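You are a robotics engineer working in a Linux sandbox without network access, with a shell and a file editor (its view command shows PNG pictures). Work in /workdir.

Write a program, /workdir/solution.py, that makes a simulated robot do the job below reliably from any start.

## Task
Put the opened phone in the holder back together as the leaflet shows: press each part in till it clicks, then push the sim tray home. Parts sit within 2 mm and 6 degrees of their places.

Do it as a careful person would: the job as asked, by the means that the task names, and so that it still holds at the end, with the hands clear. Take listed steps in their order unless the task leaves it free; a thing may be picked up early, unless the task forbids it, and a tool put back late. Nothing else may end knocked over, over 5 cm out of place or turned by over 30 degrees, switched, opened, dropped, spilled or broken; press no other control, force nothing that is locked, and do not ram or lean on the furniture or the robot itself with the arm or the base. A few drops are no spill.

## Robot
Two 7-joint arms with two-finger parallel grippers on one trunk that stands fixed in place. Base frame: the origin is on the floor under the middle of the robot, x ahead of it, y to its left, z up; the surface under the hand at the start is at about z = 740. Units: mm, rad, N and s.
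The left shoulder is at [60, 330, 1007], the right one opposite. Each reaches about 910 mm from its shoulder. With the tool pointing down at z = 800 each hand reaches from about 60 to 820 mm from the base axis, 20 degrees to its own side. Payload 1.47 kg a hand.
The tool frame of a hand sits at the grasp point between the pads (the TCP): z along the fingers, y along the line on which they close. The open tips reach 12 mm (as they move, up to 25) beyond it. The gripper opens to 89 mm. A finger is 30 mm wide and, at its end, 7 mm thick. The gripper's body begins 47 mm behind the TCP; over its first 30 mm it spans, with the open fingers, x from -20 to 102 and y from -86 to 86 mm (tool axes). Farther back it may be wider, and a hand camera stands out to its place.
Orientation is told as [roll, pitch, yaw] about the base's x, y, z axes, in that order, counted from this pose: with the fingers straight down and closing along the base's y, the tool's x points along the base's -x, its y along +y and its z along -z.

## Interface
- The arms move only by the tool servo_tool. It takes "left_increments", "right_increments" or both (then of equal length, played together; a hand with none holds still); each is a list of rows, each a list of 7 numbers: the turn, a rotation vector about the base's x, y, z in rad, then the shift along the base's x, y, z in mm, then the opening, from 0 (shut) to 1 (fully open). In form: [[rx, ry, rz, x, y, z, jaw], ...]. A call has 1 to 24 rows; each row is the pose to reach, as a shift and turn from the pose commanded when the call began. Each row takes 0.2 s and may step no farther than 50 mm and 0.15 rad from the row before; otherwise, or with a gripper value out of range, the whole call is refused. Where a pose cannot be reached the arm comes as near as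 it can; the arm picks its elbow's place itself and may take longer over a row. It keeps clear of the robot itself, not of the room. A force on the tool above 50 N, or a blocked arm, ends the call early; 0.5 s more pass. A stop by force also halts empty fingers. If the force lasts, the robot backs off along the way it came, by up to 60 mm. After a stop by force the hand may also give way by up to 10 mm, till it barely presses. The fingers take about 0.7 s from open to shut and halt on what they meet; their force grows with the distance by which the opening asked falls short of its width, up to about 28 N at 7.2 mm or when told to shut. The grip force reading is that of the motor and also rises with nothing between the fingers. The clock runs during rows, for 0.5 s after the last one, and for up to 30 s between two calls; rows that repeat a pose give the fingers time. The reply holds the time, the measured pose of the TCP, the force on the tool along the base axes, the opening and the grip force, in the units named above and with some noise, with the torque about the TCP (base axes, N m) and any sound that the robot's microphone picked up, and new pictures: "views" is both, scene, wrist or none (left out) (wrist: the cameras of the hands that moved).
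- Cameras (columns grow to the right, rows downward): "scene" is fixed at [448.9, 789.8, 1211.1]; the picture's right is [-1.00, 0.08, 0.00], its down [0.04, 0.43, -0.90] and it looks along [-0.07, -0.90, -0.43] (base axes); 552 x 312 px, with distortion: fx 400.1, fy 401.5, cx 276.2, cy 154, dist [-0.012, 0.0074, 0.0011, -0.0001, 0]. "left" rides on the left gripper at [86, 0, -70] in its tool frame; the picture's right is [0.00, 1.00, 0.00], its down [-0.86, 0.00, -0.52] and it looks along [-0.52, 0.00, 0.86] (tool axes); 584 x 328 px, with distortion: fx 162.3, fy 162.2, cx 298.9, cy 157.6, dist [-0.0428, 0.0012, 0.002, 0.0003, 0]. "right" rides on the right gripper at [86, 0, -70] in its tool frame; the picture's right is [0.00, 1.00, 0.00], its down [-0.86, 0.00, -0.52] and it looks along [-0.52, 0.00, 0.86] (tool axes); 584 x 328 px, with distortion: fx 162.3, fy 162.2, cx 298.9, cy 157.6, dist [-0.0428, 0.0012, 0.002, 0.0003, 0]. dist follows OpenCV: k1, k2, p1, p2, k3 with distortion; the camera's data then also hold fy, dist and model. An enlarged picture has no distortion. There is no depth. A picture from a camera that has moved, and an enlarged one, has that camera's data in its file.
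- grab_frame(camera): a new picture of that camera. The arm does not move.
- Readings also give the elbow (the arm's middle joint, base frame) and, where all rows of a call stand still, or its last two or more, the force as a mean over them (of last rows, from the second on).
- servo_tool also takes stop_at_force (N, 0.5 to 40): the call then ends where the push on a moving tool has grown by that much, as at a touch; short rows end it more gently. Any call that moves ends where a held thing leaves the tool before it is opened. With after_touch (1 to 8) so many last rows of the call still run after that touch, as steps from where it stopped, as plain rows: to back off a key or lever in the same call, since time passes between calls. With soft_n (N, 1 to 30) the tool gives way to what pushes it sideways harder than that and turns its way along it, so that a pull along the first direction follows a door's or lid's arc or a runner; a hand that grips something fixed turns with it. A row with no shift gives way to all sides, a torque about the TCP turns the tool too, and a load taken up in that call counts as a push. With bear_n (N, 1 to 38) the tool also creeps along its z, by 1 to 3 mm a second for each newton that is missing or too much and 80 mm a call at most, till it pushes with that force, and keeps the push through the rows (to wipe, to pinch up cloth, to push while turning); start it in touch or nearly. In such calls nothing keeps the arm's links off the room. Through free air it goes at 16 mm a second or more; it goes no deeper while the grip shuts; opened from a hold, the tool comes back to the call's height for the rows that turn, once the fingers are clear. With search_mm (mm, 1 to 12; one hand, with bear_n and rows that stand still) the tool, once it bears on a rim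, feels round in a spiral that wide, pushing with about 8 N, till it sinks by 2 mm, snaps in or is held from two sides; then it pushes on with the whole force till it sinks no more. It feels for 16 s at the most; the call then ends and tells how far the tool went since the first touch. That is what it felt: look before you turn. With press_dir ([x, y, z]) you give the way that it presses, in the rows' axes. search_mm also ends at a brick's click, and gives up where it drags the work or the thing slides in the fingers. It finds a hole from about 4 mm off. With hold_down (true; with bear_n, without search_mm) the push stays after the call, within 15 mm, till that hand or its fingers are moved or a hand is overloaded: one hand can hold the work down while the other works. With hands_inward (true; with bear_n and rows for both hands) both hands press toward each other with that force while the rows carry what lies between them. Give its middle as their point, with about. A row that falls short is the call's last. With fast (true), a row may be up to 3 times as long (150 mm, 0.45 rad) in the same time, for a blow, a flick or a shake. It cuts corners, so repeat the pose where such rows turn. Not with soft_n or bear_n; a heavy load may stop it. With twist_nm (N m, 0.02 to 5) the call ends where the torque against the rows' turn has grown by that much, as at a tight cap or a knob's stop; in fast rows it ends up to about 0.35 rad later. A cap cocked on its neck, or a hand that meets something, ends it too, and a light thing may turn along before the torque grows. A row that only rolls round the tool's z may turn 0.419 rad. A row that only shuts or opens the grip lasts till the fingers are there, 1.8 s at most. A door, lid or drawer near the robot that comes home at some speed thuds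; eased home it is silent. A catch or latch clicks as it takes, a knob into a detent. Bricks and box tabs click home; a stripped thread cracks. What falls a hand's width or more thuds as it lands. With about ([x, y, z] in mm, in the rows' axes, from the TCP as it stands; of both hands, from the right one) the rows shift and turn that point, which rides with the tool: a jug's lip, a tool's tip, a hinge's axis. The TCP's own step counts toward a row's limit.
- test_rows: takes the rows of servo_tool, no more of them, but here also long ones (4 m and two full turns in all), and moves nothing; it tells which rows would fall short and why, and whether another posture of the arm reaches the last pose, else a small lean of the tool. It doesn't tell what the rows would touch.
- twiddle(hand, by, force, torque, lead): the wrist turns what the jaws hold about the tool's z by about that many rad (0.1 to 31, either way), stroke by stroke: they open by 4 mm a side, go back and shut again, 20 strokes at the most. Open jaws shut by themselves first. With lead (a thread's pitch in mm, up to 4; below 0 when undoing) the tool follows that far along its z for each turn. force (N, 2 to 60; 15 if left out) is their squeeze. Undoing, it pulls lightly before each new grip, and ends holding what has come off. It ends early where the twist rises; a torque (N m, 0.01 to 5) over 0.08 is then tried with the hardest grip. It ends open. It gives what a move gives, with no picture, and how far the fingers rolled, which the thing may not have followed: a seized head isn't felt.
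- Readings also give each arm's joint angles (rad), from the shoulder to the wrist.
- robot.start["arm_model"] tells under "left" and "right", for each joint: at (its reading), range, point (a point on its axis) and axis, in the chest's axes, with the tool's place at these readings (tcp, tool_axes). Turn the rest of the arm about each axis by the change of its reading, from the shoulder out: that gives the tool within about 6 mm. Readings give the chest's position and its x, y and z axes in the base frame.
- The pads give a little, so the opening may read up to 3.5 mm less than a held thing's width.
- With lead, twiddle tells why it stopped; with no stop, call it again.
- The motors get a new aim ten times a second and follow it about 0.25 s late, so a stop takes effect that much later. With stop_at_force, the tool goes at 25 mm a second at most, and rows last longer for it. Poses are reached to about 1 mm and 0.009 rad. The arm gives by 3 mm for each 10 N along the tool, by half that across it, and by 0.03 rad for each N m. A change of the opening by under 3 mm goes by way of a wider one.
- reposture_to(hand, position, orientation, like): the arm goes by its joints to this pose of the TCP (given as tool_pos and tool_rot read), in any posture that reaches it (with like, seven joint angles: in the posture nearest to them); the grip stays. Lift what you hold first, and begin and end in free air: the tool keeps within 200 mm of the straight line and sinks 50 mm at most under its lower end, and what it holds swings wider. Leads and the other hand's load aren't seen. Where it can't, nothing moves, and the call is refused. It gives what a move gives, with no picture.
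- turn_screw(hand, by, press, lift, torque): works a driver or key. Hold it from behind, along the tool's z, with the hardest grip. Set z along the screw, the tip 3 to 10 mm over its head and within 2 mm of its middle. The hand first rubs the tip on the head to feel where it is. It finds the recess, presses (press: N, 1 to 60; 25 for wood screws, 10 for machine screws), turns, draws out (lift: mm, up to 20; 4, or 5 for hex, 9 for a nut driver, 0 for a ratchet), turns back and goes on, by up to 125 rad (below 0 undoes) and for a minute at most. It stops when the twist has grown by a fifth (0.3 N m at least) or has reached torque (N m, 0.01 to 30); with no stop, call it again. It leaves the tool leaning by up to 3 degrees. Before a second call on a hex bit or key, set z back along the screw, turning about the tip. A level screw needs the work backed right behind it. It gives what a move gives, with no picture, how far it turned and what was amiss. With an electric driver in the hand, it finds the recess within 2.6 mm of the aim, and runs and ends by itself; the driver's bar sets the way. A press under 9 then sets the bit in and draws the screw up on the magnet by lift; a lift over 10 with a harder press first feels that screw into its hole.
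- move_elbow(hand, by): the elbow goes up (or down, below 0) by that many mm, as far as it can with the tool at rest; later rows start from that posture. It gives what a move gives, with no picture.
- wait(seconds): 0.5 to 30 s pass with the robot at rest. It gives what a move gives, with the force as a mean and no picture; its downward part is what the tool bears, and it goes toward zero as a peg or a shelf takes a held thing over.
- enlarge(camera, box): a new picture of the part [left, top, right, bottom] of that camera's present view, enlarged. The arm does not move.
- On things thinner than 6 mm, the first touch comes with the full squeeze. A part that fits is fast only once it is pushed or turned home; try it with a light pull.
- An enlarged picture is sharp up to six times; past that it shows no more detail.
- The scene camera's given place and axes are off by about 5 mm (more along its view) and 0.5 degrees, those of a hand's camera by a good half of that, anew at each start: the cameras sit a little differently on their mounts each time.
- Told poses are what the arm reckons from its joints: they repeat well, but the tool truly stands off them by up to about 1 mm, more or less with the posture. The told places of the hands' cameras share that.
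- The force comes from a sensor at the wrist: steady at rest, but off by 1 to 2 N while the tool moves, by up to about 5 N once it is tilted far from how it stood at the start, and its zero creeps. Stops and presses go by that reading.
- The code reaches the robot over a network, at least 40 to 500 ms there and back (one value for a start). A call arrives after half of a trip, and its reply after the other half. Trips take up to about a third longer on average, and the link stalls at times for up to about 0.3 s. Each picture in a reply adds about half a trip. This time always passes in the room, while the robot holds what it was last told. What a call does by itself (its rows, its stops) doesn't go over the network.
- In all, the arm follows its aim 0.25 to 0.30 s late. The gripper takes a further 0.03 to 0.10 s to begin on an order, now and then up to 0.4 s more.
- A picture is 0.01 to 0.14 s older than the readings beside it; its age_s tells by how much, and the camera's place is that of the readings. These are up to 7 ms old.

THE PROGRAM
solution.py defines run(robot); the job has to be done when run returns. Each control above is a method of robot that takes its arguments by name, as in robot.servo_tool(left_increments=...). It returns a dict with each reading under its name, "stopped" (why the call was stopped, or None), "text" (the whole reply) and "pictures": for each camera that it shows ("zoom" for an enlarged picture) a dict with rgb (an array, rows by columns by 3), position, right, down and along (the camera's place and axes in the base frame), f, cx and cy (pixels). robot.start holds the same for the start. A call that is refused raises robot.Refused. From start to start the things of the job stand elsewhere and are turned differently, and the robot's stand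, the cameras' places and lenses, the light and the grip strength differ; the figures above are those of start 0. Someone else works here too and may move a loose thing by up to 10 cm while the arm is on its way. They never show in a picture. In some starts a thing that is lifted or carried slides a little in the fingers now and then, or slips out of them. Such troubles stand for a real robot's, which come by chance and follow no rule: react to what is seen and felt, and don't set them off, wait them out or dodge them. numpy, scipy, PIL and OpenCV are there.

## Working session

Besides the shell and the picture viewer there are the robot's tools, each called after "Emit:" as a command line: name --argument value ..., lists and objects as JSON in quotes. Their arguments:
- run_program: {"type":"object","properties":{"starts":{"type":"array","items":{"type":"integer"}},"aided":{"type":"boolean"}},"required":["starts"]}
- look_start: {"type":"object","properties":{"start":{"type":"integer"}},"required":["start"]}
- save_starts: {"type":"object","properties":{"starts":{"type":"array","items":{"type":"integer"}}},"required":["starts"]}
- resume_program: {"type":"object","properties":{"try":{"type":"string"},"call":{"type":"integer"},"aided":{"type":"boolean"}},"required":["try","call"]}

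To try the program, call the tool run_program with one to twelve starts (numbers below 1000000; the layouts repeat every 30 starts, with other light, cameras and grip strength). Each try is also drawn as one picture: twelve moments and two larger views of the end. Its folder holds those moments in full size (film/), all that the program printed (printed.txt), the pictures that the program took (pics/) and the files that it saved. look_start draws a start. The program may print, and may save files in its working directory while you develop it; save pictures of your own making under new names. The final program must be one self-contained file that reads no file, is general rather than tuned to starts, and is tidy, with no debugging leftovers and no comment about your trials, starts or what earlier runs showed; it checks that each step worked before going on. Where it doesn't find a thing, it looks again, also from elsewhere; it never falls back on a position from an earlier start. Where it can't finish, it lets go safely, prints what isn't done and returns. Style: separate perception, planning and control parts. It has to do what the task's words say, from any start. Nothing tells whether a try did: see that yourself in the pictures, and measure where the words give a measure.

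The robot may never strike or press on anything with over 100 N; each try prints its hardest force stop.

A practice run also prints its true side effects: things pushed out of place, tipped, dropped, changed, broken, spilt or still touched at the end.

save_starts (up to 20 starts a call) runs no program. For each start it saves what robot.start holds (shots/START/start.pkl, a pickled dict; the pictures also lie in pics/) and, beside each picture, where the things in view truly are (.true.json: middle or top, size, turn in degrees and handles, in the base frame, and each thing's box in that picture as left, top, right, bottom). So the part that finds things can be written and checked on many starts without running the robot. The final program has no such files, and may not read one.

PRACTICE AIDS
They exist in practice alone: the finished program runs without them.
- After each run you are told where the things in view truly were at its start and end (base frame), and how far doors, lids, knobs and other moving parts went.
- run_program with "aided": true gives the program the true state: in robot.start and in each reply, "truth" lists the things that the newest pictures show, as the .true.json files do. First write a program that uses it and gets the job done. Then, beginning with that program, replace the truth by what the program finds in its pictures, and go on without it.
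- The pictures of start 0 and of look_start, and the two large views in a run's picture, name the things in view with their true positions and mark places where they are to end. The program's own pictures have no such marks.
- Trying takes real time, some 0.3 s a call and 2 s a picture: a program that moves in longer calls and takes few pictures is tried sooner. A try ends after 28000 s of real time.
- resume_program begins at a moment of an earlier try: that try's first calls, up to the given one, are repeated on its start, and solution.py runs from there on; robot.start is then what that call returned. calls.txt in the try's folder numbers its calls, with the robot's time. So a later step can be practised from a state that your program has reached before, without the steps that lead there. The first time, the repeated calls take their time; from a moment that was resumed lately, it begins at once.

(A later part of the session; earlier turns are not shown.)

```bash
cd /workdir; cat src/a_head.py src/b_geom.py src/d_view.py src/e_shape.py src/f_locate.py
```

```text
"""Refit the opened phone: find each part, set it in its place, press it till it clicks, push the sim tray home.

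Units are mm, rad and N. The phone, the mats and the parts each have a frame of their own: u points to the phone's top
end, v to its left and z up, from the phone's floor or from the thing's underside. A hand's frame sits at its TCP, with
z up when the fingers point down, y along their closing line, and the camera on the -x side.
"""
import copy
from collections import namedtuple
from contextlib import suppress
from itertools import islice, product

import cv2
import numpy as np
from scipy.optimize import least_squares
from scipy.spatial.transform import Rotation


# ---------------------------------------------------------------------------------------------------------------------
# Geometry
# ---------------------------------------------------------------------------------------------------------------------

QUARTER = np.pi / 2


def wrap(angle, period=2 * np.pi):
    return (angle + period / 2) % period - period / 2


def turn(yaw):
    c, s = np.cos(yaw), np.sin(yaw)
    return np.array([[c, -s, 0], [s, c, 0], [0, 0, 1]])


class Frame:
    """A rigid pose. `a * b` is the pose b, given in the frame a."""

    def __init__(self, origin, axes):
        self.origin, self.axes = np.array(origin, float), np.array(axes, float)

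    def __mul__(self, inner):
        return Frame(self.place(inner.origin), self.axes @ inner.axes)

    def inverse(self):
        return Frame(-self.origin @ self.axes, self.axes.T)

    def place(self, points):
        """Points of this frame in the outer frame."""
        return np.asarray(points, float) @ self.axes.T + self.origin

    def read(self, points):
        """Points of the outer frame in this frame."""
        return (np.asarray(points, float) - self.origin) @ self.axes

    def shifted(self, shift):
        return Frame(self.origin + shift, self.axes)

    def raised(self, height):
        return self.shifted([0, 0, height])

    def nudged(self, step):
        """Shifted by step[:3] and turned by the rotation vector step[3:], both in its own axes."""
        return self * Frame(step[:3], cv2.Rodrigues(np.array(step[3:], float))[0])

    def step_to(self, other):
        """The step by which `nudged` leads to the other pose."""
        return np.append(self.read(other.origin), Rotation.from_matrix(self.axes.T @ other.axes).as_rotvec())

    def levelled(self):
        return at(*self.origin, self.yaw)

    @property
    def yaw(self):
        return np.arctan2(self.axes[1, 0] - self.axes[0, 1], self.axes[0, 0] + self.axes[1, 1])

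    @property
    def tilt(self):
        return np.arccos(np.clip(self.axes[2, 2], -1, 1))


def at(x=0.0, y=0.0, z=0.0, yaw=0.0, pitch=0.0, roll=0.0):
    return Frame([x, y, z], Rotation.from_euler("xyz", [roll, pitch, yaw]).as_matrix())


# ---------------------------------------------------------------------------------------------------------------------
# Perception: pictures, shapes and how to match them
# ---------------------------------------------------------------------------------------------------------------------

class View:
    """A picture and its camera, whose x is the picture's right, y its down and z the way it looks.

    `mount` is the step from the told camera to the true one, `white` the colour that a grey thing has in the picture.
    """

    def __init__(self, picture, mount=np.zeros(6), white=np.ones(3)):
        left, _, right = np.linalg.svd(np.stack([picture[k] for k in ("right", "down", "along")], 1))
        self.told = Frame(picture["position"], left @ right)
        self.camera = self.told.nudged(mount)
        self.focal = np.array([picture["f"], picture.get("fy", picture["f"])], float)
        self.centre = np.array([picture["cx"], picture["cy"]], float)
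        self.dist = picture.get("dist")
        self.image = (picture["rgb"] / white).astype(np.float32)
        self.smooth = cv2.GaussianBlur(self.image, (0, 0), 0.8)
        self.size = np.array(self.image.shape[1::-1])

    def project(self, points, camera=None):
        local = (camera or self.camera).read(points)
        depth = np.maximum(local[..., 2], 1e-3)
        x, y = local[..., 0] / depth, local[..., 1] / depth
        if self.dist is not None:
            k1, k2, p1, p2, k3 = self.dist
            r2 = np.minimum(x * x + y * y, 6.0)
            radial = 1 + r2 * (k1 + r2 * (k2 + r2 * k3))
            x, y = (x * radial + 2 * p1 * x * y + p2 * (r2 + 2 * x * x),
                    y * radial + 2 * p2 * x * y + p1 * (r2 + 2 * y * y))
        return np.stack([x, y], -1) * self.focal + self.centre

    def inside(self, pixels, margin=0):
        return np.all((pixels >= margin) & (pixels <= self.size - 1 - margin), axis=-1)

    def sample(self, pixels, image=None):
        """The colours at a two-dimensional array of pixels."""
        pixels = np.clip(pixels, -10, self.size + 10).astype(np.float32)
        return cv2.remap(self.smooth if image is None else image, pixels[..., 0], pixels[..., 1], cv2.INTER_CUBIC,
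                         borderMode=cv2.BORDER_REPLICATE)

    def scale(self, point):
        """Pixels per mm at that point."""
        return self.focal[0] / max(self.camera.read(point)[2], 1.0)

    def plan(self, plane, count, cell):
        """The picture laid flat on a frame's xy plane, `count` cells to each side, and which of the cells it shows."""
        x, y = np.meshgrid(*[np.arange(-count, count + 1) * cell] * 2)
        pixels = self.project(plane.place(np.stack([x, y, 0 * x], -1)))
        image = cv2.GaussianBlur(self.image, (0, 0), max(0.35 * cell * self.scale(plane.origin), 0.3))
        return self.sample(pixels, image), self.inside(pixels)

    def covers(self, frame, half, points):
        """Which points are seen through a rectangle of that half size in a frame's xy plane."""
        lens, ends = frame.read(self.camera.origin), frame.read(points)
        return np.all(abs(lens[:2] + (ends - lens)[..., :2] * lens[2] / (lens[2] - ends[..., 2:])) < half, axis=-1)

    def slide(self, pose, z):
        """The pose moved along the line of sight to the height z."""
        ray = pose.origin - self.camera.origin
        return pose.shifted(ray * (z - pose.origin[2]) / ray[2])


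def tint(colours):
    """Colours without their brightness; dark ones count as nearly grey."""
    colours = np.asarray(colours, float)
    return (colours + 12) / (colours.sum(-1, keepdims=True) + 36)


def slab_at(slabs, points):
    """The uppermost slab at each point, or -1."""
    found = np.full(points.shape[:-1], -1)
    for i, s in enumerate(slabs):
        over = np.maximum(abs(points - [s.u, s.v]) - (np.array([s.length, s.width]) / 2 - s.corner), 0)
        found[np.hypot(over[..., 0], over[..., 1]) <= s.corner] = i
    return found


class Shape:
    """What a thing looks like: slabs with rounded corners, listed from the lowest up, and points along their edges."""

    def __init__(self, slabs):
        self.slabs = [Slab(*s) for s in slabs]
        self.body, self.plain = self.slabs[0], False
        colours = np.array([s.colour for s in self.slabs], float)
        tables = []
        for i, slab in enumerate(self.slabs):
            points, normals = self.rim(slab, np.clip((slab.length + slab.width) / 30, 0.5, 2.5))
            inner, outer = (slab_at(self.slabs, points + side * normals) for side in (-0.2, 0.2))
            contrast = (colours[outer] - colours[i]) * (outer >= 0)[:, None]
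            keep = (inner == i) & (outer < i) & ((outer < 0) | contrast.any(1))
            heights = np.tile([slab.bottom, slab.top], (len(points), 1))
            tables.append(np.column_stack([points, normals, heights, contrast])[keep])
        self.points, self.normals, self.heights, contrast = np.split(np.vstack(tables), [2, 4, 6], axis=1)
        self.contrast = contrast / np.maximum(np.linalg.norm(contrast, axis=1, keepdims=True), 1)
        self.radius, self.half = np.hypot(*self.points.T).max(), abs(self.points).max(0)
        spots = np.mgrid[-1:1:31j, -1:1:31j].reshape(2, -1).T * (self.half - 0.5)
        owner = slab_at(self.slabs, spots)
        self.spots = np.column_stack([spots, [self.slabs[i].top for i in owner]])[owner >= 0]
        self.tints = tint(colours[owner[owner >= 0]])

    @staticmethod
    def rim(slab, spacing):
        """Points along a slab's outline and the outward normals there; sharp corners are left out."""
        half = np.array([slab.length, slab.width]) / 2 - slab.corner
        points, normals = [], []
        for quarter in range(4):
            normal = np.round(turn(quarter * QUARTER)[:2, 0])
            along = np.array([-normal[1], normal[0]])
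            reach = abs(along) @ half
            count = int(round(2 * reach / spacing))
            for t in (np.arange(count) + 0.5) / max(count, 1) * 2 - 1:
                points.append(normal * (half + slab.corner) + along * t * max(reach - 0.2, 0))
                normals.append(normal)
            count = int(round(slab.corner * QUARTER / spacing)) if slab.corner > 0.9 else 0
            for angle in (quarter + (np.arange(count) + 0.5) / max(count, 1)) * QUARTER:
                normals.append(turn(angle)[:2, 0])
                points.append((normal + along) * half + slab.corner * normals[-1])
        return np.array(points) + [slab.u, slab.v], np.array(normals)

    @property
    def outline(self):
        return np.column_stack([self.points, self.heights[:, 1]])

    def only(self, test):
        """The shape cut down to the points that pass a test."""
        shape, keep = copy.copy(self), test(self.outline)
        shape.spots, shape.tints = self.spots[test(self.spots)], self.tints[test(self.spots)]
        shape.points, shape.normals = self.points[keep], self.normals[keep]
        shape.heights, shape.contrast = self.heights[keep], self.contrast[keep]
        return shape

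    def underside(self):
        """The shape seen from below, in its frame turned over about u. That face is plain, so its whole rim counts."""
        lowest = [s for s in self.slabs if s.bottom == self.body.bottom]
        back = Shape([s._replace(v=-s.v, bottom=-s.top, top=-s.bottom) for s in lowest])
        back.points, back.normals = np.tile(back.points, (2, 1)), np.tile(back.normals, (2, 1))
        back.contrast = np.tile(back.contrast, (2, 1))
        back.heights, back.plain = np.vstack([back.heights, back.heights[:, [1, 1]]]), True
        return back

    def edges(self, eye):
        """The edge points as seen from a point of the shape's frame: a slab's foot toward the eye, else its top."""
        facing = ((eye[:2] - self.points) * self.normals).sum(1) > 0
        return np.column_stack([self.points, np.where(facing, *self.heights.T)])

    def likeness(self, view, pose):
        """The share of the shape's top that has its colours in the picture; a plain back may also be dark grey."""
        pixels = view.project(pose.place(self.spots))
        colours, shown = view.sample(pixels[None])[0], view.inside(pixels)
        alike = np.linalg.norm(tint(colours) - self.tints, axis=1) < 0.1
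        dark = (np.linalg.norm(tint(colours) - tint(BLACK), axis=1) < 0.06) & (colours.mean(1) < 95)
        return (alike | dark & self.plain)[shown].sum() / max(shown.sum(), 1)


class Trace:
    """The edges of a picture that lie within `reach` pixels of where a shape at a pose has its own."""

    def __init__(self, view, shape, pose, reach):
        points = shape.edges(pose.read(view.camera.origin))
        normals = np.column_stack([shape.normals, np.zeros(len(points))])
        pixels = view.project(pose.place(points))
        along = view.project(pose.place(points + 0.1 * np.cross([0, 0, 1], normals))) - pixels
        along /= np.maximum(np.linalg.norm(along, axis=1, keepdims=True), 1e-9)
        across = np.stack([-along[:, 1], along[:, 0]], 1)
        across *= np.sign(((view.project(pose.place(points + 0.1 * normals)) - pixels) * across).sum(1, keepdims=True))
        steps = np.arange(-reach - 1, reach + 1.01, 0.5)
        lines = pixels[:, None] + steps[:, None] * across[:, None]
        profile = np.mean([view.sample(lines + side * along[:, None]) for side in (-1.2, 0, 1.2)], axis=0)
        change, steps = profile[:, 2:] - profile[:, :-2], steps[1:-1]
        strength = np.where(shape.contrast.any(1)[:, None], (change * shape.contrast[:, None]).sum(2),
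                            np.linalg.norm(change, axis=2))
        middle = strength[:, 1:-1]
        peak = (middle >= strength[:, :-2]) & (middle > strength[:, 2:]) & (middle > 3)
        merit = np.sqrt(abs(middle)) * peak * np.exp(-0.5 * (steps[1:-1] / reach) ** 2)
        rows, edge = np.arange(len(pixels)), merit.argmax(1) + 1
        before, top, after = (strength[rows, edge + k] for k in (-1, 0, 1))
        offset = steps[edge] + np.clip((before - after) / np.minimum(before - 2 * top + after, -1e-6), -2, 2) / 4
        shown = view.inside(pixels, 3)
        found = shown & peak.any(1)
        self.view, self.points, self.across = view, points[found], across[found]
        self.pixels = (pixels + offset[:, None] * across)[found]
        self.expected = max(shown.sum(), len(points) / 3)

    def errors(self, pose, camera=None):
        return ((self.view.project(pose.place(self.points), camera) - self.pixels) * self.across).sum(1)


Match = namedtuple("Match", "pose score colour")


def fit(views, shape, start, prior, freedom, reaches=(8, 5, 3, 3)):
    """Lay the shape's edges on those of the pictures, from the pose `start`.

    The pose is held to `prior` by the six spreads in `freedom`. The match tells the shares of edges and of colours
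    that agree, in the picture where they are least.
    """
    def errors(step):
        pose = prior.nudged(step)
        return np.concatenate([trace.errors(pose) for trace in traces])

    step, freedom = prior.step_to(start), np.array(freedom, float)
    for reach in reaches:
        traces = [Trace(view, shape, prior.nudged(step), reach) for view in views]
        for _ in range(3):
            now = errors(step)
            slopes = np.stack([errors(step + d) - now for d in np.eye(6) * 1e-4], 1) * 1e4
            weights = 150 / traces[0].expected / (1 + (now / (reach / 5)) ** 2)
            step -= np.linalg.solve(slopes.T * weights @ slopes + np.diag(freedom ** -2),
                                    slopes.T * weights @ now + step / freedom ** 2)
    pose = prior.nudged(step)
    return Match(pose, min((abs(trace.errors(pose)) < 1).sum() / trace.expected for trace in traces),
                 min(shape.likeness(view, pose) for view in views))


def best(matches):
    return max(matches, key=lambda match: match.score + match.colour / 2)


def convincing(match):
    """Whether the edges and the colours agree; a steep face mirrors the ground, so its colours count for less."""
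    return match.score > 0.6 and match.colour > (0.45 if abs(match.pose.axes[2, 2]) > 0.6 else 0.2)


def search(view, shape, guess, radius, swing, count):
    """The likeliest poses of the shape within `radius` and `swing` of the guess, by how the edges run."""
    cell = max(shape.radius / 32, radius / 300, 0.3, 0.7 / view.scale(guess.origin))
    half, span = int(shape.radius / cell + 5 / cell) + 2, int(radius / cell) + 1
    level = shape.heights.mean()
    image, shown = view.plan(guess * at(z=level), span + half, cell)
    image = np.sqrt(np.maximum(image, 0))
    dx, dy = (cv2.Sobel(image, cv2.CV_32F, *order) / 8 for order in ((1, 0), (0, 1)))
    xx, xy, yy = (dx * dx).sum(2), (dx * dy).sum(2), (dy * dy).sum(2)
    grain = np.stack([xx - yy, 2 * xy], -1) * (shown / (xx + yy + 0.1))[..., None].astype(np.float32)
    yaws = np.linspace(-swing, swing, 2 * int(np.ceil(swing * shape.radius / cell / 2.2)) + 1)
    scores = []
    for yaw in yaws:
        eye = (guess * at(yaw=yaw)).read(view.camera.origin)
        points = shape.edges(eye)
        points += (points - eye) * ((level - points[:, 2]) / (points[:, 2] - eye[2]))[:, None]
        column, row = np.clip(np.round((points @ turn(yaw).T)[:, :2] / cell).astype(int), -half, half).T + half
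        angle = 2 * (np.arctan2(shape.normals[:, 1], shape.normals[:, 0]) + yaw)
        pattern = np.zeros((2 * half + 1, 2 * half + 1, 2), np.float32)
        np.add.at(pattern, (row, column), np.stack([np.cos(angle), np.sin(angle)], 1))
        scores.append(cv2.matchTemplate(grain, cv2.GaussianBlur(pattern, (0, 0), 0.7), cv2.TM_CCORR))
    scores, poses = np.array(scores), []
    for _ in range(count):
        index, row, column = np.unravel_index(scores.argmax(), scores.shape)
        poses.append(guess * at((column - span) * cell, (row - span) * cell, 0, yaws[index]))
        scores[abs(wrap(yaws - yaws[index])) < 0.5, max(row - 4, 0):row + 5, max(column - 4, 0):column + 5] = -np.inf
    return poses


SHAPES = {name: Shape(slabs) for name, slabs in LOOKS.items()}
LENSES = SHAPES["cover"].only(lambda points: points[:, 2] > 4)
OVER = at(roll=np.pi)

LYING = (20, 20, 0.02, 1e-3, 1e-3, 0.5)  # spreads of a pose: flat, at a known height
FLAT = (5, 5, 5, 1e-3, 1e-3, 0.3)        # flat, at any height
LOOSE = (5, 5, 5, 0.3, 0.3, 0.3)         # lying anyhow
TILTS = (0.5, 0.95, 1.45)


def side_shown(view, shape, pose):
    """The side of a shape at a pose that the camera sees, and that side's frame in the shape's."""
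    return (shape, at()) if pose.read(view.camera.origin)[2] > 0 else (shape.underside(), OVER)


def locate(view, shape, guess, radius, swing, freedom=LYING, count=3):
    """The best match of a shape within `radius` and `swing` of the guess."""
    shape, side = side_shown(view, shape, guess)
    guess, near = guess * side, swing < 1 and radius < 20
    match = best(fit([view], shape, start, guess if near else start, freedom)
                 for start in search(view, shape, guess, radius, swing, count))
    return match._replace(pose=match.pose * side)


def blots(view, earlier, shape, plane, radius, wanted):
    """The wanted points of a plane where something of the shape's colours has turned up since an earlier picture, or,
    with no such picture, stands out from its surroundings."""
    image, shown = view.plan(plane, radius, 1.0)
    rows, columns = np.mgrid[-radius:radius + 1, -radius:radius + 1]
    shown &= wanted(plane.place(np.stack([columns, rows, 0 * rows], -1)))
    size = int(np.clip(min(shape.body.length, shape.body.width), 7, 30))
    if earlier:
        ground, known = earlier.plan(plane, radius, 1.0)
        shown &= known
    else:
        ground = cv2.medianBlur(np.clip(image, 0, 255).astype(np.uint8), 4 * size + 1).astype(np.float32)
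    now, ground, near = np.sqrt(abs(image)), np.sqrt(abs(ground)), np.ones((3, 3))
    change = np.maximum(np.maximum(now - cv2.dilate(ground, near), cv2.erode(ground, near) - now), 0)
    alike = np.min([np.linalg.norm(tint(image) - tint(s.colour), axis=2) for s in shape.slabs], axis=0) < 0.08
    sharp, was_sharp = (np.linalg.norm(cv2.morphologyEx(plan, cv2.MORPH_GRADIENT, near), axis=2)
                        for plan in (now, ground))
    outlined = cv2.dilate(sharp - cv2.dilate(was_sharp, near), np.ones((size, size))) > 1  # shadows have soft edges
    merit = np.minimum(np.linalg.norm(change, axis=2), 1.5) * alike * outlined * shown
    merit = cv2.GaussianBlur(merit, (0, 0), size / 3)
    while merit.max() > 0.22:
        labels = cv2.connectedComponents((merit > merit.max() / 2).astype(np.uint8))[1]
        blot = labels == labels.flat[merit.argmax()]
        note("blot", merit.max(), plane.place([columns[blot].mean(), rows[blot].mean(), 0]))
        yield plane.place([columns[blot].mean(), rows[blot].mean(), 0])
        merit[cv2.dilate(blot.astype(np.uint8), np.ones((2 * size, 2 * size))) > 0] = 0


def has_changed(views, points):
    """Whether two pictures differ at most of these points, or do not show them."""
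    pixels = [view.project(points) for view in views]
    before, after = (np.sqrt(abs(view.sample(where[None])[0]) / np.median(view.image))
                     for view, where in zip(views, pixels))
    return not views[0].inside(pixels[0]).all() or np.median(np.linalg.norm(after - before, axis=1)) > 0.075


def refit(views, shape, starts, reaches):
    """The best match from any of these poses: a flat one, unless a tilted one is clearly better."""
    flat = best(fit(views, shape, start.levelled(), start.levelled(), FLAT, reaches) for start in starts)
    loose = best(fit(views, shape, start, start, LOOSE, reaches) for start in (flat.pose, *starts))
    return loose if loose.score > flat.score + 0.06 else flat


def crossing(views, first, second):
    """The second of two poses, each seen in one picture, moved to where the two lines of sight meet."""
    eyes = [view.camera.origin for view in views]
    rays = np.column_stack([first.origin - eyes[0], eyes[1] - second.origin])
    return Frame(eyes[1] - np.linalg.lstsq(rays, eyes[1] - eyes[0], rcond=None)[0][1] * rays[:, 1], second.axes)


def recognise(view, shape, point):
    """The best match of a shape that lies anyhow near a point."""
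    radius, sight = 8 + 0.5 * shape.radius, (view.camera.origin - point) / np.linalg.norm(view.camera.origin - point)
    flat = refit([view], shape, search(view, shape, at(*point), radius, np.pi, 3), (8, 5, 3, 3))
    if flat.score > 0.85:
        return flat
    planes = [at(*point, yaw, tilt) for tilt in TILTS
              for yaw in np.linspace(0, 2 * np.pi, 1 + int(14 * np.sin(tilt)), False)]
    starts = [start for plane in planes if plane.axes[:, 2] @ sight > 0.3
              for start in search(view, shape, plane, radius, np.pi, 2)]
    tilted = best(fit([view], shape, start, start, LOOSE, (14, 8, 4)) for start in starts)
    tilted = fit([view], shape, tilted.pose, tilted.pose, LOOSE)
    return tilted if tilted.score > flat.score + 0.06 else flat


def tray_overhang(view, phone):
    """How far the sim tray stands out of the phone, over the dark foot of the holder."""
    count, cell = 72, 0.25
    plan, _ = view.plan(phone * at(TRAY.seat.origin[0], -SIDE - 10, 0.7, np.pi), count, cell)
    green, aside = plan[..., 1], abs(np.arange(-count, count + 1)) * cell
    tray, beside = aside < 6, (aside > 10) & (aside < 14)
    dark = np.median(green[count - 20:count + 20, beside])
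    extent = np.cumprod(green > 0.65 * dark + 0.35 * np.median(green[:12]), axis=0).sum(0) * cell
    return np.median(extent[tray]) - np.median(extent[beside])


def phone_with(parts):
    """The marks by which the phone is known while these parts are in it."""
    slabs = list(LOOKS["battery bed"])
    for part in (part for part in parts if part is not RIBBON):
        u, v, z = part.seat.origin
        foot = PHONE_BACK if part is COVER else None
        for s in SHAPES[part.name].slabs:
            slabs.append(s._replace(u=s.u + u, v=s.v + v, bottom=foot or max(s.bottom + z, WALL), top=s.top + z))
            foot = None
    return Shape(slabs)


def unhidden(points, eye, gap, held, half):
    """Which points the eye sees past the fingers and a held thing of that half size, all in the hand's frame."""
    def meet(plane):
        lens, ends = plane.read(eye), plane.read(points)
        return (lens + (ends - lens) * (lens[2] / np.maximum(lens[2] - ends[:, 2:], 1)))[:, :2]

    x, y = meet(at(z=-tip_depth(gap))).T
    behind_fingers = (x > -18) & (abs(y) < gap / 2 + 20 + 0.5 * x)
    behind_thing = np.all(abs(meet(held)) < np.add(half, 5), axis=1)
    return (x > -102) & (x < 70) & (abs(y) < 150 + x / 2) & ~behind_fingers & ~behind_thing


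def white_of(view):
    """The colour of the table in a picture, scaled to a mean of one."""
    plan, shown = view.plan(at(*view.camera.origin[:2], TABLE).shifted([120, 0, 0]), 60, 5)
    colours = plan[shown]
    pale = colours[colours.min(1) >= np.percentile(colours.min(1), 60)]
    white = np.median(pale, axis=0)
    return white / white.mean()


def calibrate(views, phone, floor):
    """The camera's mount and the phone's pose, from views of the battery bed at several yaws and its felt height."""
    bed, count = SHAPES["battery bed"], len(views)
    traces = [Trace(view, bed, locate(view, bed, phone, 16, 0.06, (9, 9, 9, .02, .02, .1)).pose, 3)
              for view in views]

    def errors(x):
        mount, pose, slips = x[:6], at(x[6], x[7], floor, x[8]), x[9:].reshape(count, 3)
        seen = [t.errors(pose, t.view.told.nudged(mount).shifted(slip)) for t, slip in zip(traces, slips)]
        return np.concatenate([*seen, slips.ravel() / 0.15, mount[:3] / 8, mount[3:] / 0.005])

    x = np.concatenate([np.zeros(6), phone.origin[:2], [phone.yaw], np.zeros(3 * count)])
    x = least_squares(errors, x, x_scale="jac", loss="soft_l1").x
    result = least_squares(errors, x, x_scale="jac", loss="cauchy")
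    x = result.x
    return x[:6], at(x[6], x[7], floor, x[8]), np.mean(abs(result.fun) < 1)
```

```bash
cd /workdir; cat tail_t.py tail_c.py part.sh; ./part.sh 051_start432 cover | cut -c1-200
```

```text
ONLY=None; DROPS={}; FLIP=[]; STOP=None
_Fitter=Fitter
class Fitter(_Fitter):
    def fit(s,part):
        if ONLY and part.name not in ONLY: return
        print('=====',part.name,'%.0f/%.0fs'%(s.arm.reply['clock'],_time.time()-_T0)); s.flip=part.name in FLIP
        try: super().fit(part); RES.append(part.name+':True')
        except Trouble as t:
            print('TROUBLE',t); RES.append(part.name+':False'); note('* TRUTH',truth_of(s,part))
            if not ONLY: raise
    def hunt(s,point):
        try: p=super().hunt(point)
        except Trouble:
            s.overlook(); note('* TRUTH',truth_of(s,s.part),point); raise
        t=truth_of(s,s.part); c=p.place(box_points(s.shape).mean(0))
        note('* found',s.phone.read(c)+[0,0,PHONE_FLOOR],'tilt %.0f'%np.degrees(p.tilt),*(('err',np.round(c-t[0]['centre']),'true tilt',t[0]['tilt']) if t else ()),'%.0fs'%(_time.time()-_T0))
        return p
    def drop(s,f):
        a=s.arm; f,side=f if isinstance(f,tuple) else (f,0); r=s.mat*s.part.rest; e=s.seat
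        now=a.aim*s.held; d=e.origin-r.origin; d[2]=0; d/=np.linalg.norm(d)
        P=at(*(r.origin+f*(e.origin-r.origin)+[side,0,0]),now.yaw+min(f,1)*wrap(e.yaw-now.yaw)*s.first)*now.levelled().inverse()*now
        s.first=0
        g=P*s.held.inverse()
        if not s.reach.allows(g): g=a.aim.shifted(P.origin-now.origin)
        g=g.raised(s.table+43-min(g.place(hand_points(0))[:,2].min(),(g*s.held).place(box_points(s.shape))[:,2].min()))
        s.go(g.shifted(-25*d)); w=a.gap+5; note('* DROP',f,side)
        try: a.play([g.shifted(k*d) for k in (-20,0,20,30,30)],[a.opening,w,w,w,w])
        except Trouble: pass
        a.opening=w
        raise Trouble('dropped on purpose')
    def lift(s,grip,held):
        super().lift(grip,held); s.first=not grip.slack
        if DROPS.get(s.part.name): s.drop(DROPS[s.part.name].pop(0))
    def advance(s,pose,failures):
        if s.flip:
            s.flip=False; s.arm.move(s.arm.aim)
            fake=pose*at(z=s.shape.body.top)*OVER
            for _ in range(2):
                grip,_=([(g,None) for g in sorted(pinches_of(s.reach,s.relief(),s.part,fake),key=lambda g:laying(s.part,g.hand)[1])]+[(0,0)])[0]
                if not grip: raise TimeUp
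                s.pick(fake,grip); s.lay_down(); fake=s.whereabouts
                if fake.tilt<1: break
            note('* FLIPPED'); s.whereabouts=fake.levelled(); return False
        return super().advance(pose,failures)
    def measure_phone(s):
        if not ONLY or any(p.side==s.arm.side and p.name in ONLY for p in PARTS): super().measure_phone()
_run=run
def run(robot):
    try: _run(robot)
    except TimeUp: RES.append('TIME UP')
    summary(); _print('real %.0f s'%(_time.time()-_T0))
# ribbon/cover experiment: set down off its place on purpose, let the program mend it, pinch again, repeat; press at the end
import random
_F2=Fitter; ROUNDS={'ribbon':4,'cover':4}
class Fitter(_F2):
    def truly(s,tag):
        r=s.arm.robot.grab_frame(camera=s.arm.side).get('truth',[])
        g=lambda n:next((np.array(t['centre']+[t['yaw']]) for t in r if n in t['name']),np.full(4,np.nan))
        note('* true',tag,g(TRUE[s.part.name])-g('opened teal phone')-[*s.part.seat.origin[:2],0,0],g('opened teal phone'))
    def find_in_phone(s,yaw):
        p=super().find_in_phone(yaw)
        if s.part is COVER: s.truly('')
        return p
    def set_down(s,grip,place):
        if getattr(s,'miss',None): place=place*at(*s.miss); note('* MISS',np.array(s.miss)); s.miss=None
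        super().set_down(grip,place)
    def advance(s,pose,failures):
        n=s.part.name
        if ROUNDS.get(n) and s.progress.owed>0 and lies_at(s.part,pose,s.seat,NEAR,.6) and fit_to_bed(s.part,offset(s.part,pose,s.seat)):
            ROUNDS[n]-=1; a=rnd.uniform(0,6.28); r=rnd.choice((2,2.7,3.5,5))
            s.miss=(r*np.cos(a),r*np.sin(a)) if n=='cover' else (rnd.uniform(-2,2),rnd.uniform(-2,2),0,rnd.choice((-1,1))*rnd.uniform(.1,.27))
            note('-- round'); grip,place=plan_pinches(s.reach,s.relief(),s.part,pose,s.seat)[0]
            s.pick(pose,grip); s.deliver(grip,place); return False
        return super().advance(pose,failures)
_run2=run
def run(robot):
    global rnd
    rnd=random.Random(int(robot.start['pictures']['left']['rgb'].astype(int).sum()))
    _run2(robot)
awk -v p="===== $2" 'index($0,p)==1{on=1;print;next} /^=====/{on=0} on' runs/$1/notes.txt | grep -v "${3:-^inspect\|^felt\|^before}" | sed 's/  */ /g; s/; the commanded pose is now the measured one//' | cut -c1-${4:-110}
===== cover 297/451s
approach cover [ 0.1 -0.5 -0.7 -0. 0. -0.4] s0.77 c0.80 [0.21 0.74 0.22] #63
overview cover #65
grip 74.90 7.6 0
in hand cover [ 0.2 -0.2 -0.2 -0.1 0. 0.1] s0.91 c0.91 #67
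down True [ 0.34 0.07 -0. ] 2.26
in phone cover [-0.3 -0.2 -0. -0.5 0.9 0.1] s1.00 c1.00 #68
* true [0. 0. 4. 0.] [ 660. -100. 772. -90.]
-- round
* pinch short by -0.09 slack 1.20
grip 75.20 11.9 1
* MISS [4.85 1.23]
in hand cover [ 0.3 -0.1 -0.4 0.3 -0.6 0. ] s0.90 c0.84 #70
down True [-0.01 0.25 -0. ] 3.61
in phone cover [ 3.2 1.4 -0. -2.3 1.3 0.3] s1.00 c1.00 #71
* true [4. 2. 4. 0.] [ 660. -100. 772. -90.]
* pinch 23 48.04 [ 659.86 -97.87 796.89 -178.63] to [ 659.18 -100.16 773.09 -0.01]
* pinch short by -0.16 slack 1.70
grip 74.90 10.4 49
in hand cover [-0.4 -0. -0.1 0.2 -0.7 -0.1] s0.67 c0.49 #73
down True [ 0.35 0.02 -0. ] 2.84
in phone cover [-0.3 0.3 -0. -0.7 1. 0.1] s1.00 c1.00 #74
* true [0. 0. 4. 0.] [ 660. -100. 772. -90.]
-- round
* pinch short by -0.28 slack 1.70
grip 74.90 10.4 49
* MISS [2.69 0.18]
in hand cover [ 0.1 -0.2 -0.2 0.7 -0.5 0.2] s0.68 c0.50 #76
down True [-0.68 0.22 -0. ] 1.73
down True [-0.18 0.02 -0. ] 2.14
in phone cover [ 0.1 -0.4 0. 0.3 -0.4 -2. ] s1.00 c1.00 #77
* true [ 0. 0. 5. -2.] [ 660. -100. 772. -90.]
* pinch 30 48.00 [ 656.69 -100.54 796.91 177.86] to [ 659.18 -100.16 773.09 -0.01]
* pinch short by 0.19 slack 1.70
grip 74.90 12.1 48
in hand cover [ 1.2 0.1 1.2 -0. 0.7 0.1] s0.69 c0.50 #79
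down True [ 0.63 0.37 -0. ] 1.15
down True [-0.07 0.07 -0. ] 2.35
in phone cover [-0.4 -0.3 -0. -0.4 0.9 0.1] s1.00 c1.00 #80
* true [0. 0. 4. 0.] [ 660. -100. 772. -90.]
-- round
* pinch short by 0.21 slack 1.70
grip 74.90 10.4 49
* MISS [2.33 4.43]
in hand cover [ 0.2 0.3 0. 0.7 -0.5 0.2] s0.68 c0.49 #82
down True [ 0.47 0.46 -0. ] 2.56
down True [-0.33 -0.34 -0. ] 1.86
down True [ 0.17 0.46 -0. ] 2.36
down True [-0.13 -0.64 -0. ] 1.67
in phone cover [ 1.2 4.2 -0. -1.3 1.6 -0.4] s1.00 c1.00 #83
* true [1. 4. 5. 0.] [ 660. -100. 772. -90.]
* pinch 25 48.01 [ 657.86 -95.4 796.9 -179.79] to [ 659.18 -100.16 773.09 -0.01]
* pinch short by -0.27 slack 1.70
grip 74.90 10.1 50
in hand cover [-0.2 -0.2 0.2 0.6 -0.1 -0.6] s0.68 c0.50 #85
down True [ 0.48 0.38 -0. ] 0.84
down True [-0.02 -0.22 -0. ] 1.94
in phone cover [ 0.2 0.1 -0. -0.9 0.7 -0.1] s1.00 c1.00 #86
* true [0. 0. 4. 0.] [ 660. -100. 772. -90.]
-- round
* pinch short by 0.10 slack 1.70
grip 74.90 12.2 49
* MISS [-0.17 3.5 ]
in hand cover [ 0.1 -0.1 -0.1 1. -0.2 0.2] s0.68 c0.50 #88
down True [ 0.09 -0.34 -0. ] 1.54
in phone cover [-0.8 3. -0. -0.4 -0.1 -0.2] s1.00 c1.00 #89
* true [-1. 3. 4. 0.] [ 660. -100. 772. -90.]
* pinch 30 48.00 [655.76 -97. 796.91 179.97] to [ 659.18 -100.16 773.09 -0.01]
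* pinch short by -0.42 slack 1.70
grip 75.20 10.0 48
in hand cover [ 0.4 -0.2 0. 0.6 0.5 -0.6] s0.69 c0.51 #91
down True [ 0.45 -0.14 -0. ] 6.22
down True [-0.55 0.56 -0. ] 6.22
down True [-0.05 -0.24 -0. ] 6.22
in phone cover [ 0.3 -1. 0. -2. -0.1 -0. ] s1.00 c1.00 #92
* true [0. 1. 4. 0.] [ 660. -102. 774. -90.]
press 3 2.81 1
 ! heard: snap
press 5 1.91 0
in phone cover [ 0. -1.5 0. -1.9 -0. -0.1] s1.00 c1.00 #93
* true [0. 0. 3. 0.] [ 660. -102. 774. -90.]
The phone is back together.
```

```bash
cd /workdir; ./part.sh 051_start433 cover | cut -c1-200; ./part.sh 051_start439 cover | cut -c1-200 | tail -20
```

```text
===== cover 310/543s
approach cover [-0.6 -0.5 -0.8 -0. -0. -0.3] s0.72 c0.80 [0.48 0.85 0.19] #67
overview cover #69
grip 74.80 13.6 0
in hand cover [-0.4 0.4 -0.2 0.5 -0.1 -0.1] s0.94 c0.92 #71
down True [ 0.26 -0.97 -0. ] 0.97
down True [-0.14 0.43 -0. ] 3.77
down True [-0.34 0.23 -0. ] 2.97
down True [ 0.76 0.53 -0. ] 3.77
in phone cover [ 0.1 -0.2 -0. -0.4 1. 0.4] s1.00 c1.00 #72
* true [0. 0. 4. 0.] [610. 50. 772. -90.]
-- round
* pinch short by -0.22 slack 1.70
grip 74.80 16.3 49
* MISS [-1.73 3.04]
in hand cover [-0.3 0.3 -0.2 0.4 -0.4 -0.1] s0.64 c0.50 #74
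down True [ 0.49 0.31 -0. ] 2.63
down True [ 0.09 0.01 -0. ] 1.93
in phone cover [-2.4 3.4 -0. -1.9 1.9 0.8] s1.00 c1.00 #75
* true [-3. 4. 3. 0.] [610. 50. 772. -90.]
* pinch 23 48.03 [ 604.46 54.79 797.04 -178.44] to [609.43 50.7 773.22 -0.13]
* pinch short by -0.45 slack 1.70
grip 74.80 16.3 50
in hand cover [ 0.3 0.6 -0.9 0.7 -1.4 -0.1] s0.64 c0.50 #77
 ! heard: snap
down True [ 0.68 -0.72 -0. ] 0.47
 ! heard: pop
down True [ 0.58 -0.32 -0. ] 1.37
down True [ 0.18 -0.42 -0. ] 2.07
down True [-0.42 -0.42 -0. ] 3.30
in phone cover [-3.1 3.4 -0. -2.5 1.4 1. ] s1.00 c0.98 #78
* true [-4. 4. 3. 1.] [610. 50. 772. -90.]
* pinch 21 48.05 [ 603.72 54.96 797.03 -177.96] to [609.43 50.7 773.22 -0.13]
* pinch short by 0.67 slack 1.70
grip 75.20 16.0 49
in hand cover [-0.2 -0.1 -0.4 1.2 -1.1 -1.3] s0.65 c0.52 #80
down True [-0.21 -0.53 -0. ] 3.44
down True [ 0.49 0.97 -0. ] 3.64
down True [ 0.09 -0.73 -0. ] 1.87
down True [-0.91 0.57 -0. ] 3.55
in phone cover [ 0.6 -0.5 -0. -0.4 1.2 0.3] s1.00 c1.00 #81
* true [0. 0. 4. 0.] [610. 50. 772. -90.]
-- round
* pinch short by 0.58 slack 1.70
grip 74.80 16.7 49
* MISS [-0.77 2.59]
in hand cover [-0.6 0.5 0.1 0.5 -0.8 0.2] s0.64 c0.50 #83
down True [ 0.68 -0.35 -0. ] 1.60
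down True [-1.02 -0.75 -0. ] 0.79
down True [ 0.18 -0.35 -0. ] 1.40
in phone cover [-1.8 4.3 -0. -0.6 0.1 1.4] s1.00 c1.00 #84
* true [-2. 5. 4. 1.] [610. 50. 772. -90.]
* pinch 28 48.00 [ 605. 55.16 797.05 -178.41] to [609.43 50.7 773.22 -0.13]
* pinch short by -0.06 slack 1.70
grip 76.00 15.7 48
in hand cover [-0.8 0.4 -0.9 1.5 -0.2 -2. ] s0.63 c0.51 #86
down True [ 0.42 -0.48 -0. ] 3.18
down True [-0.98 -0.08 -0. ] 3.68
down True [ 0.42 1.02 -0. ] 3.88
down True [ 0.32 -0.58 -0. ] 3.08
in phone cover [ 0.1 -0.1 -0. -0.8 1. 0.2] s1.00 c1.00 #87
* true [0. 0. 4. 0.] [610. 50. 772. -90.]
-- round
* pinch short by -0.02 slack 1.20
grip 74.80 16.3 1
* MISS [-4.9 1. ]
in hand cover [-0.3 0.6 -0.5 1. -0.4 0.1] s0.88 c0.79 #89
down True [-0.17 0.12 -0. ] 3.05
in phone cover [-5.3 2.8 -0. -1.1 -0.7 -0.1] s1.00 c0.98 #90
* true [-6. 3. 4. 0.] [610. 50. 772. -90.]
* pinch 28 48.01 [ 601.52 53.98 797.04 -179.77] to [609.43 50.7 773.22 -0.13]
* pinch short by 0.42 slack 1.70
grip 75.20 15.9 47
in hand cover [-0.7 0.4 0.3 0.8 -0.1 -0.8] s0.63 c0.51 #92
down True [-0.18 0.41 -0. ] 3.08
down True [ 0.82 -0.69 -0. ] 1.08
down True [-1.28 0.81 -0. ] 3.08
down True [ 0.72 -0.39 -0. ] 0.98
in phone cover [-2.1 1.5 0. -2.1 -0.7 -0. ] s1.00 c0.98 #93
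* true [-2. 2. 5. 0.] [610. 50. 772. -90.]
* pinch 26 48.03 [ 604.71 52.96 797.03 -179.23] to [609.43 50.7 773.22 -0.13]
* pinch short by 0.07 slack 1.70
grip 74.80 16.7 47
in hand cover [ 1.3 0.6 0.8 0.1 -0. 0.4] s0.66 c0.49 #95
down True [ 0.18 -0.49 -0. ] 2.13
down True [-0.32 0.81 -0. ] 2.63
down True [ 0.38 -0.39 -0. ] 2.03
down True [-0.42 -0.59 -0. ] 2.34
in phone cover [-1.6 2.8 -0. -0.9 -0.5 -0.1] s1.00 c0.98 #96
* true [-2. 3. 4. 0.] [610. 50. 772. -90.]
* pinch 28 48.01 [ 605.24 53.87 797.04 -179.87] to [609.43 50.7 773.22 -0.13]
* pinch short by -0.29 slack 1.70
grip 75.20 16.3 48
in hand cover [-0. 0.5 0.1 1.2 0.2 -0.6] s0.65 c0.50 #98
down True [ 0.33 -0.17 -0. ] 6.59
in phone cover [-1.1 1.4 0. -1.8 -0.8 0. ] s1.00 c0.98 #99
* true [-2. 4. 4. 0.] [610. 48. 774. -90.]
* pinch 28 48.02 [ 605.67 52.74 797.04 -179.31] to [609.43 50.7 773.22 -0.13]
* pinch short by 0.39 slack 1.70
grip 76.00 12.4 47
in hand cover [-0.2 0.6 0.7 -1.2 0.5 -1.1] s0.60 c0.51 #101
down True [ 0.66 -0.49 -0. ] 3.66
down True [-1.24 0.31 -0. ] 0.26
down True [-0.24 -0.19 -0. ] 3.34
in phone cover [ 0.8 -0.2 -0. -0.8 0.6 0.1] s1.00 c1.00 #102
* true [0. 0. 4. 0.] [610. 50. 772. -90.]
-- round
===== cover 317/470s
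approach cover [ 0.8 0.9 -1.1 -0. 0.1 0.6] s0.76 c0.79 [0.41 0.92 0.16] #63
overview cover #65
grip 74.80 10.2 0
in hand cover [ 0.1 -0.3 0.2 -0.4 -0. 0.1] s0.93 c0.91 #67
down True [-0.23 0.02 -0. ] 2.19
in phone cover [-0. -0.2 -0. -0.8 0.8 0.2] s1.00 c1.00 #68
* true [ 0. -1. 4. 0.] [660. 0. 772. -90.]
-- round
```

```bash
cd /workdir; ./part.sh 051_start439 ribbon "^inspect\|^felt\|^before\|^approach\|^down\|^in hand\|pinch short" | cut -c1-200; for s in 432 433 435 442 447 448 449; do echo "--- $s"; ./part.sh 051_start$s ribbon "^inspect\|^felt\|^before\|^approach\|^down\|^in hand\|pinch\|^grip\|^overview\|^press" | cut -c1-62 | tr '\n' ';' | sed 's/in phone ribbon//g; s/s[01]\.[0-9]* c[01]\.[0-9]* #[0-9]*//g'; echo; done
```

```text
===== ribbon 233/215s
overview ribbon #23
grip 12.00 8.3 30
in phone ribbon [-0.4 0.1 0.1 0.6 -0.5 0.1] s0.95 c0.99 #27
-- round
grip 12.00 10.0 48
* MISS [ 0.02 -0.49 0. -0.2 ]
in phone ribbon [ -0.1 -0.2 0.1 0.5 -0.3 -11. ] s0.88 c1.00 #31
* pinch 20 48.00 [637.82 6.63 799.5 168.74] to [646.33 5.44 773.88 -0.05]
grip 12.00 9.5 48
in phone ribbon [ 0. 0.1 0.1 1. -0.5 -16.3] s0.91 c0.99 #35
* pinch 20 48.01 [638.3 7.61 799.53 163.21] to [646.56 5.51 773.89 -0. ]
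grip 12.00 9.7 48
in phone ribbon [ 0.8 0.1 0.1 1.6 -0.7 -4.1] s0.88 c0.99 #39
-- round
grip 12.00 9.9 47
* MISS [ 0.16 -0.85 0. 0.19]
in phone ribbon [ 0.5 -0.6 0.1 -0.6 -0.4 5.8] s0.88 c0.99 #43
* pinch 20 48.00 [ 638.47 4.92 799.36 -173.88] to [646.44 6.09 773.74 0.01]
grip 12.00 8.0 48
in phone ribbon [ 0.2 -0.8 0.1 0.9 -0.4 -17.7] s0.90 c0.99 #47
* pinch 16 48.01 [638.14 7.24 799.77 161.9 ] to [646.14 5.77 774.15 -0.05]
grip 12.00 10.4 48
in phone ribbon [ 0.4 -0.3 0.1 0.9 -0.6 -9.4] s0.88 c0.99 #51
* pinch 20 48.01 [637.86 6.69 799.2 170.08] to [645.98 6.01 773.56 -0.05]
grip 12.00 10.0 47
in phone ribbon [ 0.5 -0.2 0.1 1.5 -0.8 -10.7] s0.88 c0.99 #55
* pinch 20 48.02 [638.31 6.76 799.15 168.59] to [646.29 6.06 773.49 -0.02]
grip 12.00 9.5 47
 ! heard: snap
 ! None [ 1.06 1.28 0.31 -0.11 0.02 0.42] 88.80 [ 0.3 1.29 1.13 0.89 1.57 -1.24 -3.06]
* unwinding [ 0.3 1.29 1.13 0.89 1.57 -1.24 -3.06] [-5.76 0.94 1.75 -0.5 -0.36 1.97]
 ! None [ 6.89 14.05 -27.25 -0. 0. -0. ] 88.80 [ 0.29 1.29 1.18 0.89 1.53 -1.27 -3.07]
in phone ribbon [ 0.4 -0.4 0. -0. -0.1 -6.2] s0.85 c0.99 #59
press 3 0.56 0
in phone ribbon [ 0.6 -0.8 0. 0.3 -0.2 -6.2] s0.86 c0.99 #60
in phone ribbon [ 0.5 -0.8 0. 0.2 -0.1 -6.2] s0.86 c0.99 #61
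in phone ribbon [ 0.4 -0.8 0. 0.3 -0.1 -6.2] s0.86 c0.99 #62
RETRY it has clicked in askew
TROUBLE it has clicked in askew
* TRUTH [{'centre': [647.0, 4.0, 774.0], 'yaw': -96.0, 'tilt': 0, 'foot_top_z': [773.0, 775.0], 'size': [12.0,
--- 432
===== ribbon 218/201s; [ 0.4 -0.1 0.1 -0.7 -0.3 -2.2] ;-- round;* MISS [-0.89 1.65 0. 0.22]; [ 0.2 0.9 0. 0. -0.2 0.5] ;-- round;* MISS [ 1.07 -0.03 0. -0.15]; [ 0.7 -0.2 0. 0.6 -0.2 -8.7] ; [ 0.1 -0.4 0. -1.6 -0.3 -0.5] ;-- round;* MISS [ 0.92 1.11 0. -0.26]; [ 0.4 0.3 0. 0.5 -0.1 -14.8] ; [ 0.2 -0.3 0. -0.2 -0.2 1.1] ;-- round;* MISS [ 1.32 -0.7 0. 0.18]; [ 0.3 -0.5 0. 0.6 -0.1 -11.9] ; [-11.7 -1.2 0. 1.7 -0.8 2.5] ;hunt ribbon #54;mat [-0.4 -1. -0. -0. 0. 0.1] s1.00 c0.86;blot 1.37 [ 652.71 -110.03 749.17];blot 0.37 [670.41 -24.77 749.17];suspect ribbon [ 647.1 -96.5 775.9 -155.4] s0.89 c0.99 0.00 #5;confirm ribbon [-0.1 -0.2 -0.1 -0. 0. -0. ] ;confirm ribbon [ 0. -0.2 0.1 0. 0. -0.1] ;* both ribbon [ 646.9 -96.2 776.1 -155.5] s0.88 c0.99 35.91 0.;* found [-13.12 4.14 36.13] tilt 0 err [-0. -0. 1.] true tilt ; [-0.3 -0.1 0. 0.5 0.2 3.1] ; ! heard: snap; [-0.1 0.2 -0. -0. -0.2 3.1] ;
--- 433
===== ribbon 228/223s; [ 0.6 0.1 0. 0. -0.3 1. ] ;-- round;* MISS [-0.16 1.67 0. -0.1 ]; [ 1.5 -0.2 0. 1. -0.2 -5.4] ; [0.6 0. 0. 0.3 0. 1.2] ;-- round;* MISS [-1.73 0.12 0. 0.2 ]; [-2.1 0.4 0. 0.1 0.1 12.2] ; [ 0.2 0.2 -0. -0.1 0.2 1.9] ;-- round;* MISS [ 0.99 1.93 0. -0.22]; [ 1.1 0.1 0. 0.4 -0. -12.4] ; [-1.3 5.1 -0. 12.6 0.7 17.8] ;hunt ribbon #50;mat [ 0.2 0.1 -0. -0. 0. 0. ] s1.00 c0.88;blot 1.20 [603.78 44.3 749.51];blot 0.25 [615.01 13. 749.51];suspect ribbon [ 596.8 54. 775.8 -155.6] s0.94 c0.99 0.00 #51;confirm ribbon [-0.2 0.1 -0.2 -0. 0. -0. ] ;confirm ribbon [ 0.3 -0.5 0. 0. 0. -0.1] ;* both ribbon [ 596.6 54. 776.1 -155.6] s0.91 c0.92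 35.63 1.37;* found [-12.96 4.57 35.85] tilt 1 err [-0. 0. 1.] true tilt 0; [-0.9 0.1 0. 0.4 0.2 0.5] ;-- round;* MISS [ 1.33 -0.6 0. -0.13]; [ -0.6 -0.3 0. -0.7 0.1 -13.6] ; [-0.1 0.1 -0. -0.3 -0.5 0.3] ; ! heard: snap; [-0.3 -0.1 -0.1 -0.2 -0.4 0.4] ;
--- 435
===== ribbon 222/203s; [ 0.1 -0. 0.1 0.9 -0.2 -17.2] ; [-0.5 0.7 -0. 0.5 0.3 7.9] ; [-0.2 0.8 -0. 0. 0.1 5.9] ; [ 0.2 0.1 -0. -1.7 -0. -0.2] ;-- round;* MISS [0.9 1.62 0. 0.21]; [ 0.8 2.3 0. -0.2 0.1 11.8] ; [-0.5 0.5 -0. 0.7 0.3 -1.5] ;-- round;* MISS [ 0.16 -0.76 0. -0.15]; [-0.2 0.1 -0. 0.6 0.2 -8.6] ; [-0.3 0.7 -0. 1.5 0.2 -1.3] ;-- round;* MISS [-1.24 1.62 0. -0.19]; [ -0.8 2.7 -0. -0.4 0.5 -10.4] ; [-0.1 0.5 -0. 1. 0.1 -4.6] ; [-0.1 0.5 -0. 0.1 0.3 0.9] ;-- round;* MISS [ 0.3 -0.06 0. 0.12]; [-0.4 0.5 -0. 1.2 0.5 12.3] ; [ -0.4 0.7 -0. 0.4 0.5 -20.7] ; [-0.5 0.8 -0.1 0.5 0.5 1. ] ; ! heard: snap; [-0.6 0.9 -0.1 0.2 0.6 1. ] ;
--- 442
===== ribbon 270/265s; [ 0.7 0.1 0.1 -0.2 -0.5 -0. ] ;-- round;* MISS [-1.45 -1.84 0. 0.13]; [-1.7 -2.1 0. -0.2 -0.2 7.1] ; [-0.2 -0.2 -0. -0.6 -0.1 7.1] ; [-0.2 -0.3 -0. 0.4 -0.1 0.2] ;-- round;* MISS [1.62 1.35 0. 0.14]; [ 0.4 0.7 0. 0.2 0.1 19.3] ; [-0.5 -0.2 -0. 1.5 0.1 -0.3] ;-- round;* MISS [ 0.23 -1.55 0. -0.12]; [-0.3 -1. -0. 0.5 -0.1 -3.7] ;-- round;* MISS [-0.8 0.3 0. 0.18]; [-0.4 0.2 -0. 0.1 0.2 8.9] ; [-0.9 -0.2 0. 0.5 -0.1 -0.3] ; ! heard: snap; [-0.6 -0.2 -0. 0.2 0.3 -0.3] ;
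--- 447
===== ribbon 245/234s; [-1. -0.2 0.1 -0.4 -0.5 -0.1] ;-- round;* MISS [ 0.84 1.9 0. -0.26]; [ -0.4 0.2 0. -0.5 0.3 -14.9] ; [-0.4 0.1 0. 0.7 0.1 0.1] ;-- round;* MISS [-1.29 -1.95 0. -0.26]; [ -1. -2.5 -0. -0.9 0.5 -15. ] ; [-0.4 0. -0. 1.4 0.2 0. ] ;-- round;* MISS [0.66 0.05 0. 0.14]; [ 0.3 0.4 -0. -0.1 0.1 10.2] ; [ 0. -0.2 -0. 1. 0. 0.4] ;-- round;* MISS [-1.99 0.07 0. -0.14]; [-1.7 -1.2 -0. -0.8 0.5 -7.9] ; [ 0.1 0.2 -0. -0. 0.3 6.3] ; [-0.1 -0.1 -0. 0.8 0.1 -0. ] ; ! heard: snap; [ 0.1 0.1 -0. -0.2 0.4 -0. ] ;
--- 448
===== ribbon 229/207s; [ 0.2 0.1 0.1 -0. -0.4 -0.4] ;-- round;* MISS [ 1.48 0.88 0. -0.12]; [-0. 0. 0. 0.5 -0.2 -6.8] ; [ 0.1 0.6 -0. 0.9 0. -4.4] ; [ 0.6 0.5 -0. -0.4 -0.1 7.4] ; [ 0.1 0.1 0. 0.8 -0.2 -2.3] ;-- round;* MISS [-0.05 -0.28 0. 0.25]; [ 0.3 0.3 -0. 0.2 -0. 9.5] ; [ 0.3 0.6 0. 0.2 -0.1 -14. ] ; [ 0.3 0.1 0.1 0.1 -0.3 0. ] ;-- round;* MISS [-0.56 1.1 0. -0.21]; [ 0.6 0.3 0. 1.4 -0.6 -23.1] ; [ 0.5 0.3 0. 0.2 -0.1 -16.5] ; [ 0.5 0.2 0.1 1.2 -0.5 -4.4] ; [ 0.5 0.4 0.1 0. -0.6 -0.6] ;-- round;* MISS [-1.49 -0.06 0. 0.2 ]; [-1.8 -0.6 0. -0.3 -0.1 11.3] ; [ 0.3 0.4 0. 0.5 -0.3 -2.5] ; ! heard: snap; [ 0.4 -0.3 0. 0.3 -0.2 -2.5] ;
--- 449
===== ribbon 218/205s; [ 1.3 -0.1 0. -0.6 -0.3 6.4] ; [ 2. 0.1 0.2 0.1 -1. 0.4] ;-- round;* MISS [ 0.07 -1.2 0. -0.27]; ! None [-4.28 1.22 2.26 -0.28 -0.24 1.17] 88.30 [ 0.84 1.37 -;* unwinding [ 0.84 1.37 -1.26 0.48 -1.98 -1.27 1.57] [-4.28 1.; ! None [ -1.07 9.37 -21.48 -0. 0. -0. ] 88.30 [ 0.85 1.37 -1.; [ 2.1 0.2 0.1 1.1 -1. -15.1] ; [ 0.7 -0.6 0. -0.6 -0.4 5.1] ; [ 1.1 -0.8 0.1 -0.7 -0.5 10.5] ; [ 1.7 0.1 0.1 0. -0.4 0.2] ;-- round;* MISS [-0.09 1.7 0. -0.25]; [ 3.3 -5.9 0. 2.8 0.6 -19.8] ;hunt ribbon #50;mat [-0. -1. -0. -0. 0. 0.1] s0.98 c0.91;blot 1.37 [617.68 -63.54 750.07];blot 0.92 [560.25 -30.08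 750.07];suspect ribbon [597.8 -45.4 777.7 -29.3] s0.96 c1.00 0.00 #51;confirm ribbon [-0.1 0.1 0. -0. -0. 0. ] ;confirm ribbon [ 0.1 -0. -0.2 -0. -0. 0.1] ;* both ribbon [597.9 -45.3 777.5 -29.3] s0.91 c0.99 36.48 0.60;* found [-12.87 4.65 36.7 ] tilt 1 err [ 1. -0. 3.] true tilt ; [ 0.5 -0.7 0.1 -0.8 -0.4 0.3] ;-- round;* MISS [ 1.07 1.93 0. -0.1 ]; [ 1.5 1.8 0.1 0.5 -0.6 -6.1] ; [ 0.6 -0.9 0.1 -0.8 -0.5 3.2] ;-- round;* MISS [ 1.09 -0.67 0. -0.24]; [ 0.7 -1. 0.1 0.7 -0.5 -13.6] ; [ 0.6 -1. 0. -0.5 -0.3 5.4] ; [ 0.4 -0.9 0.1 -0.4 -0.4 13.2] ; [ 1. -0.6 0.1 -1.1 -0.8 10. ] ; [ 1.1 -0.6 0.1 -0.1 -0.7 0.8] ; ! heard: snap; [ 0.9 -0.3 0.1 0.2 -0.4 0.8] ;
```

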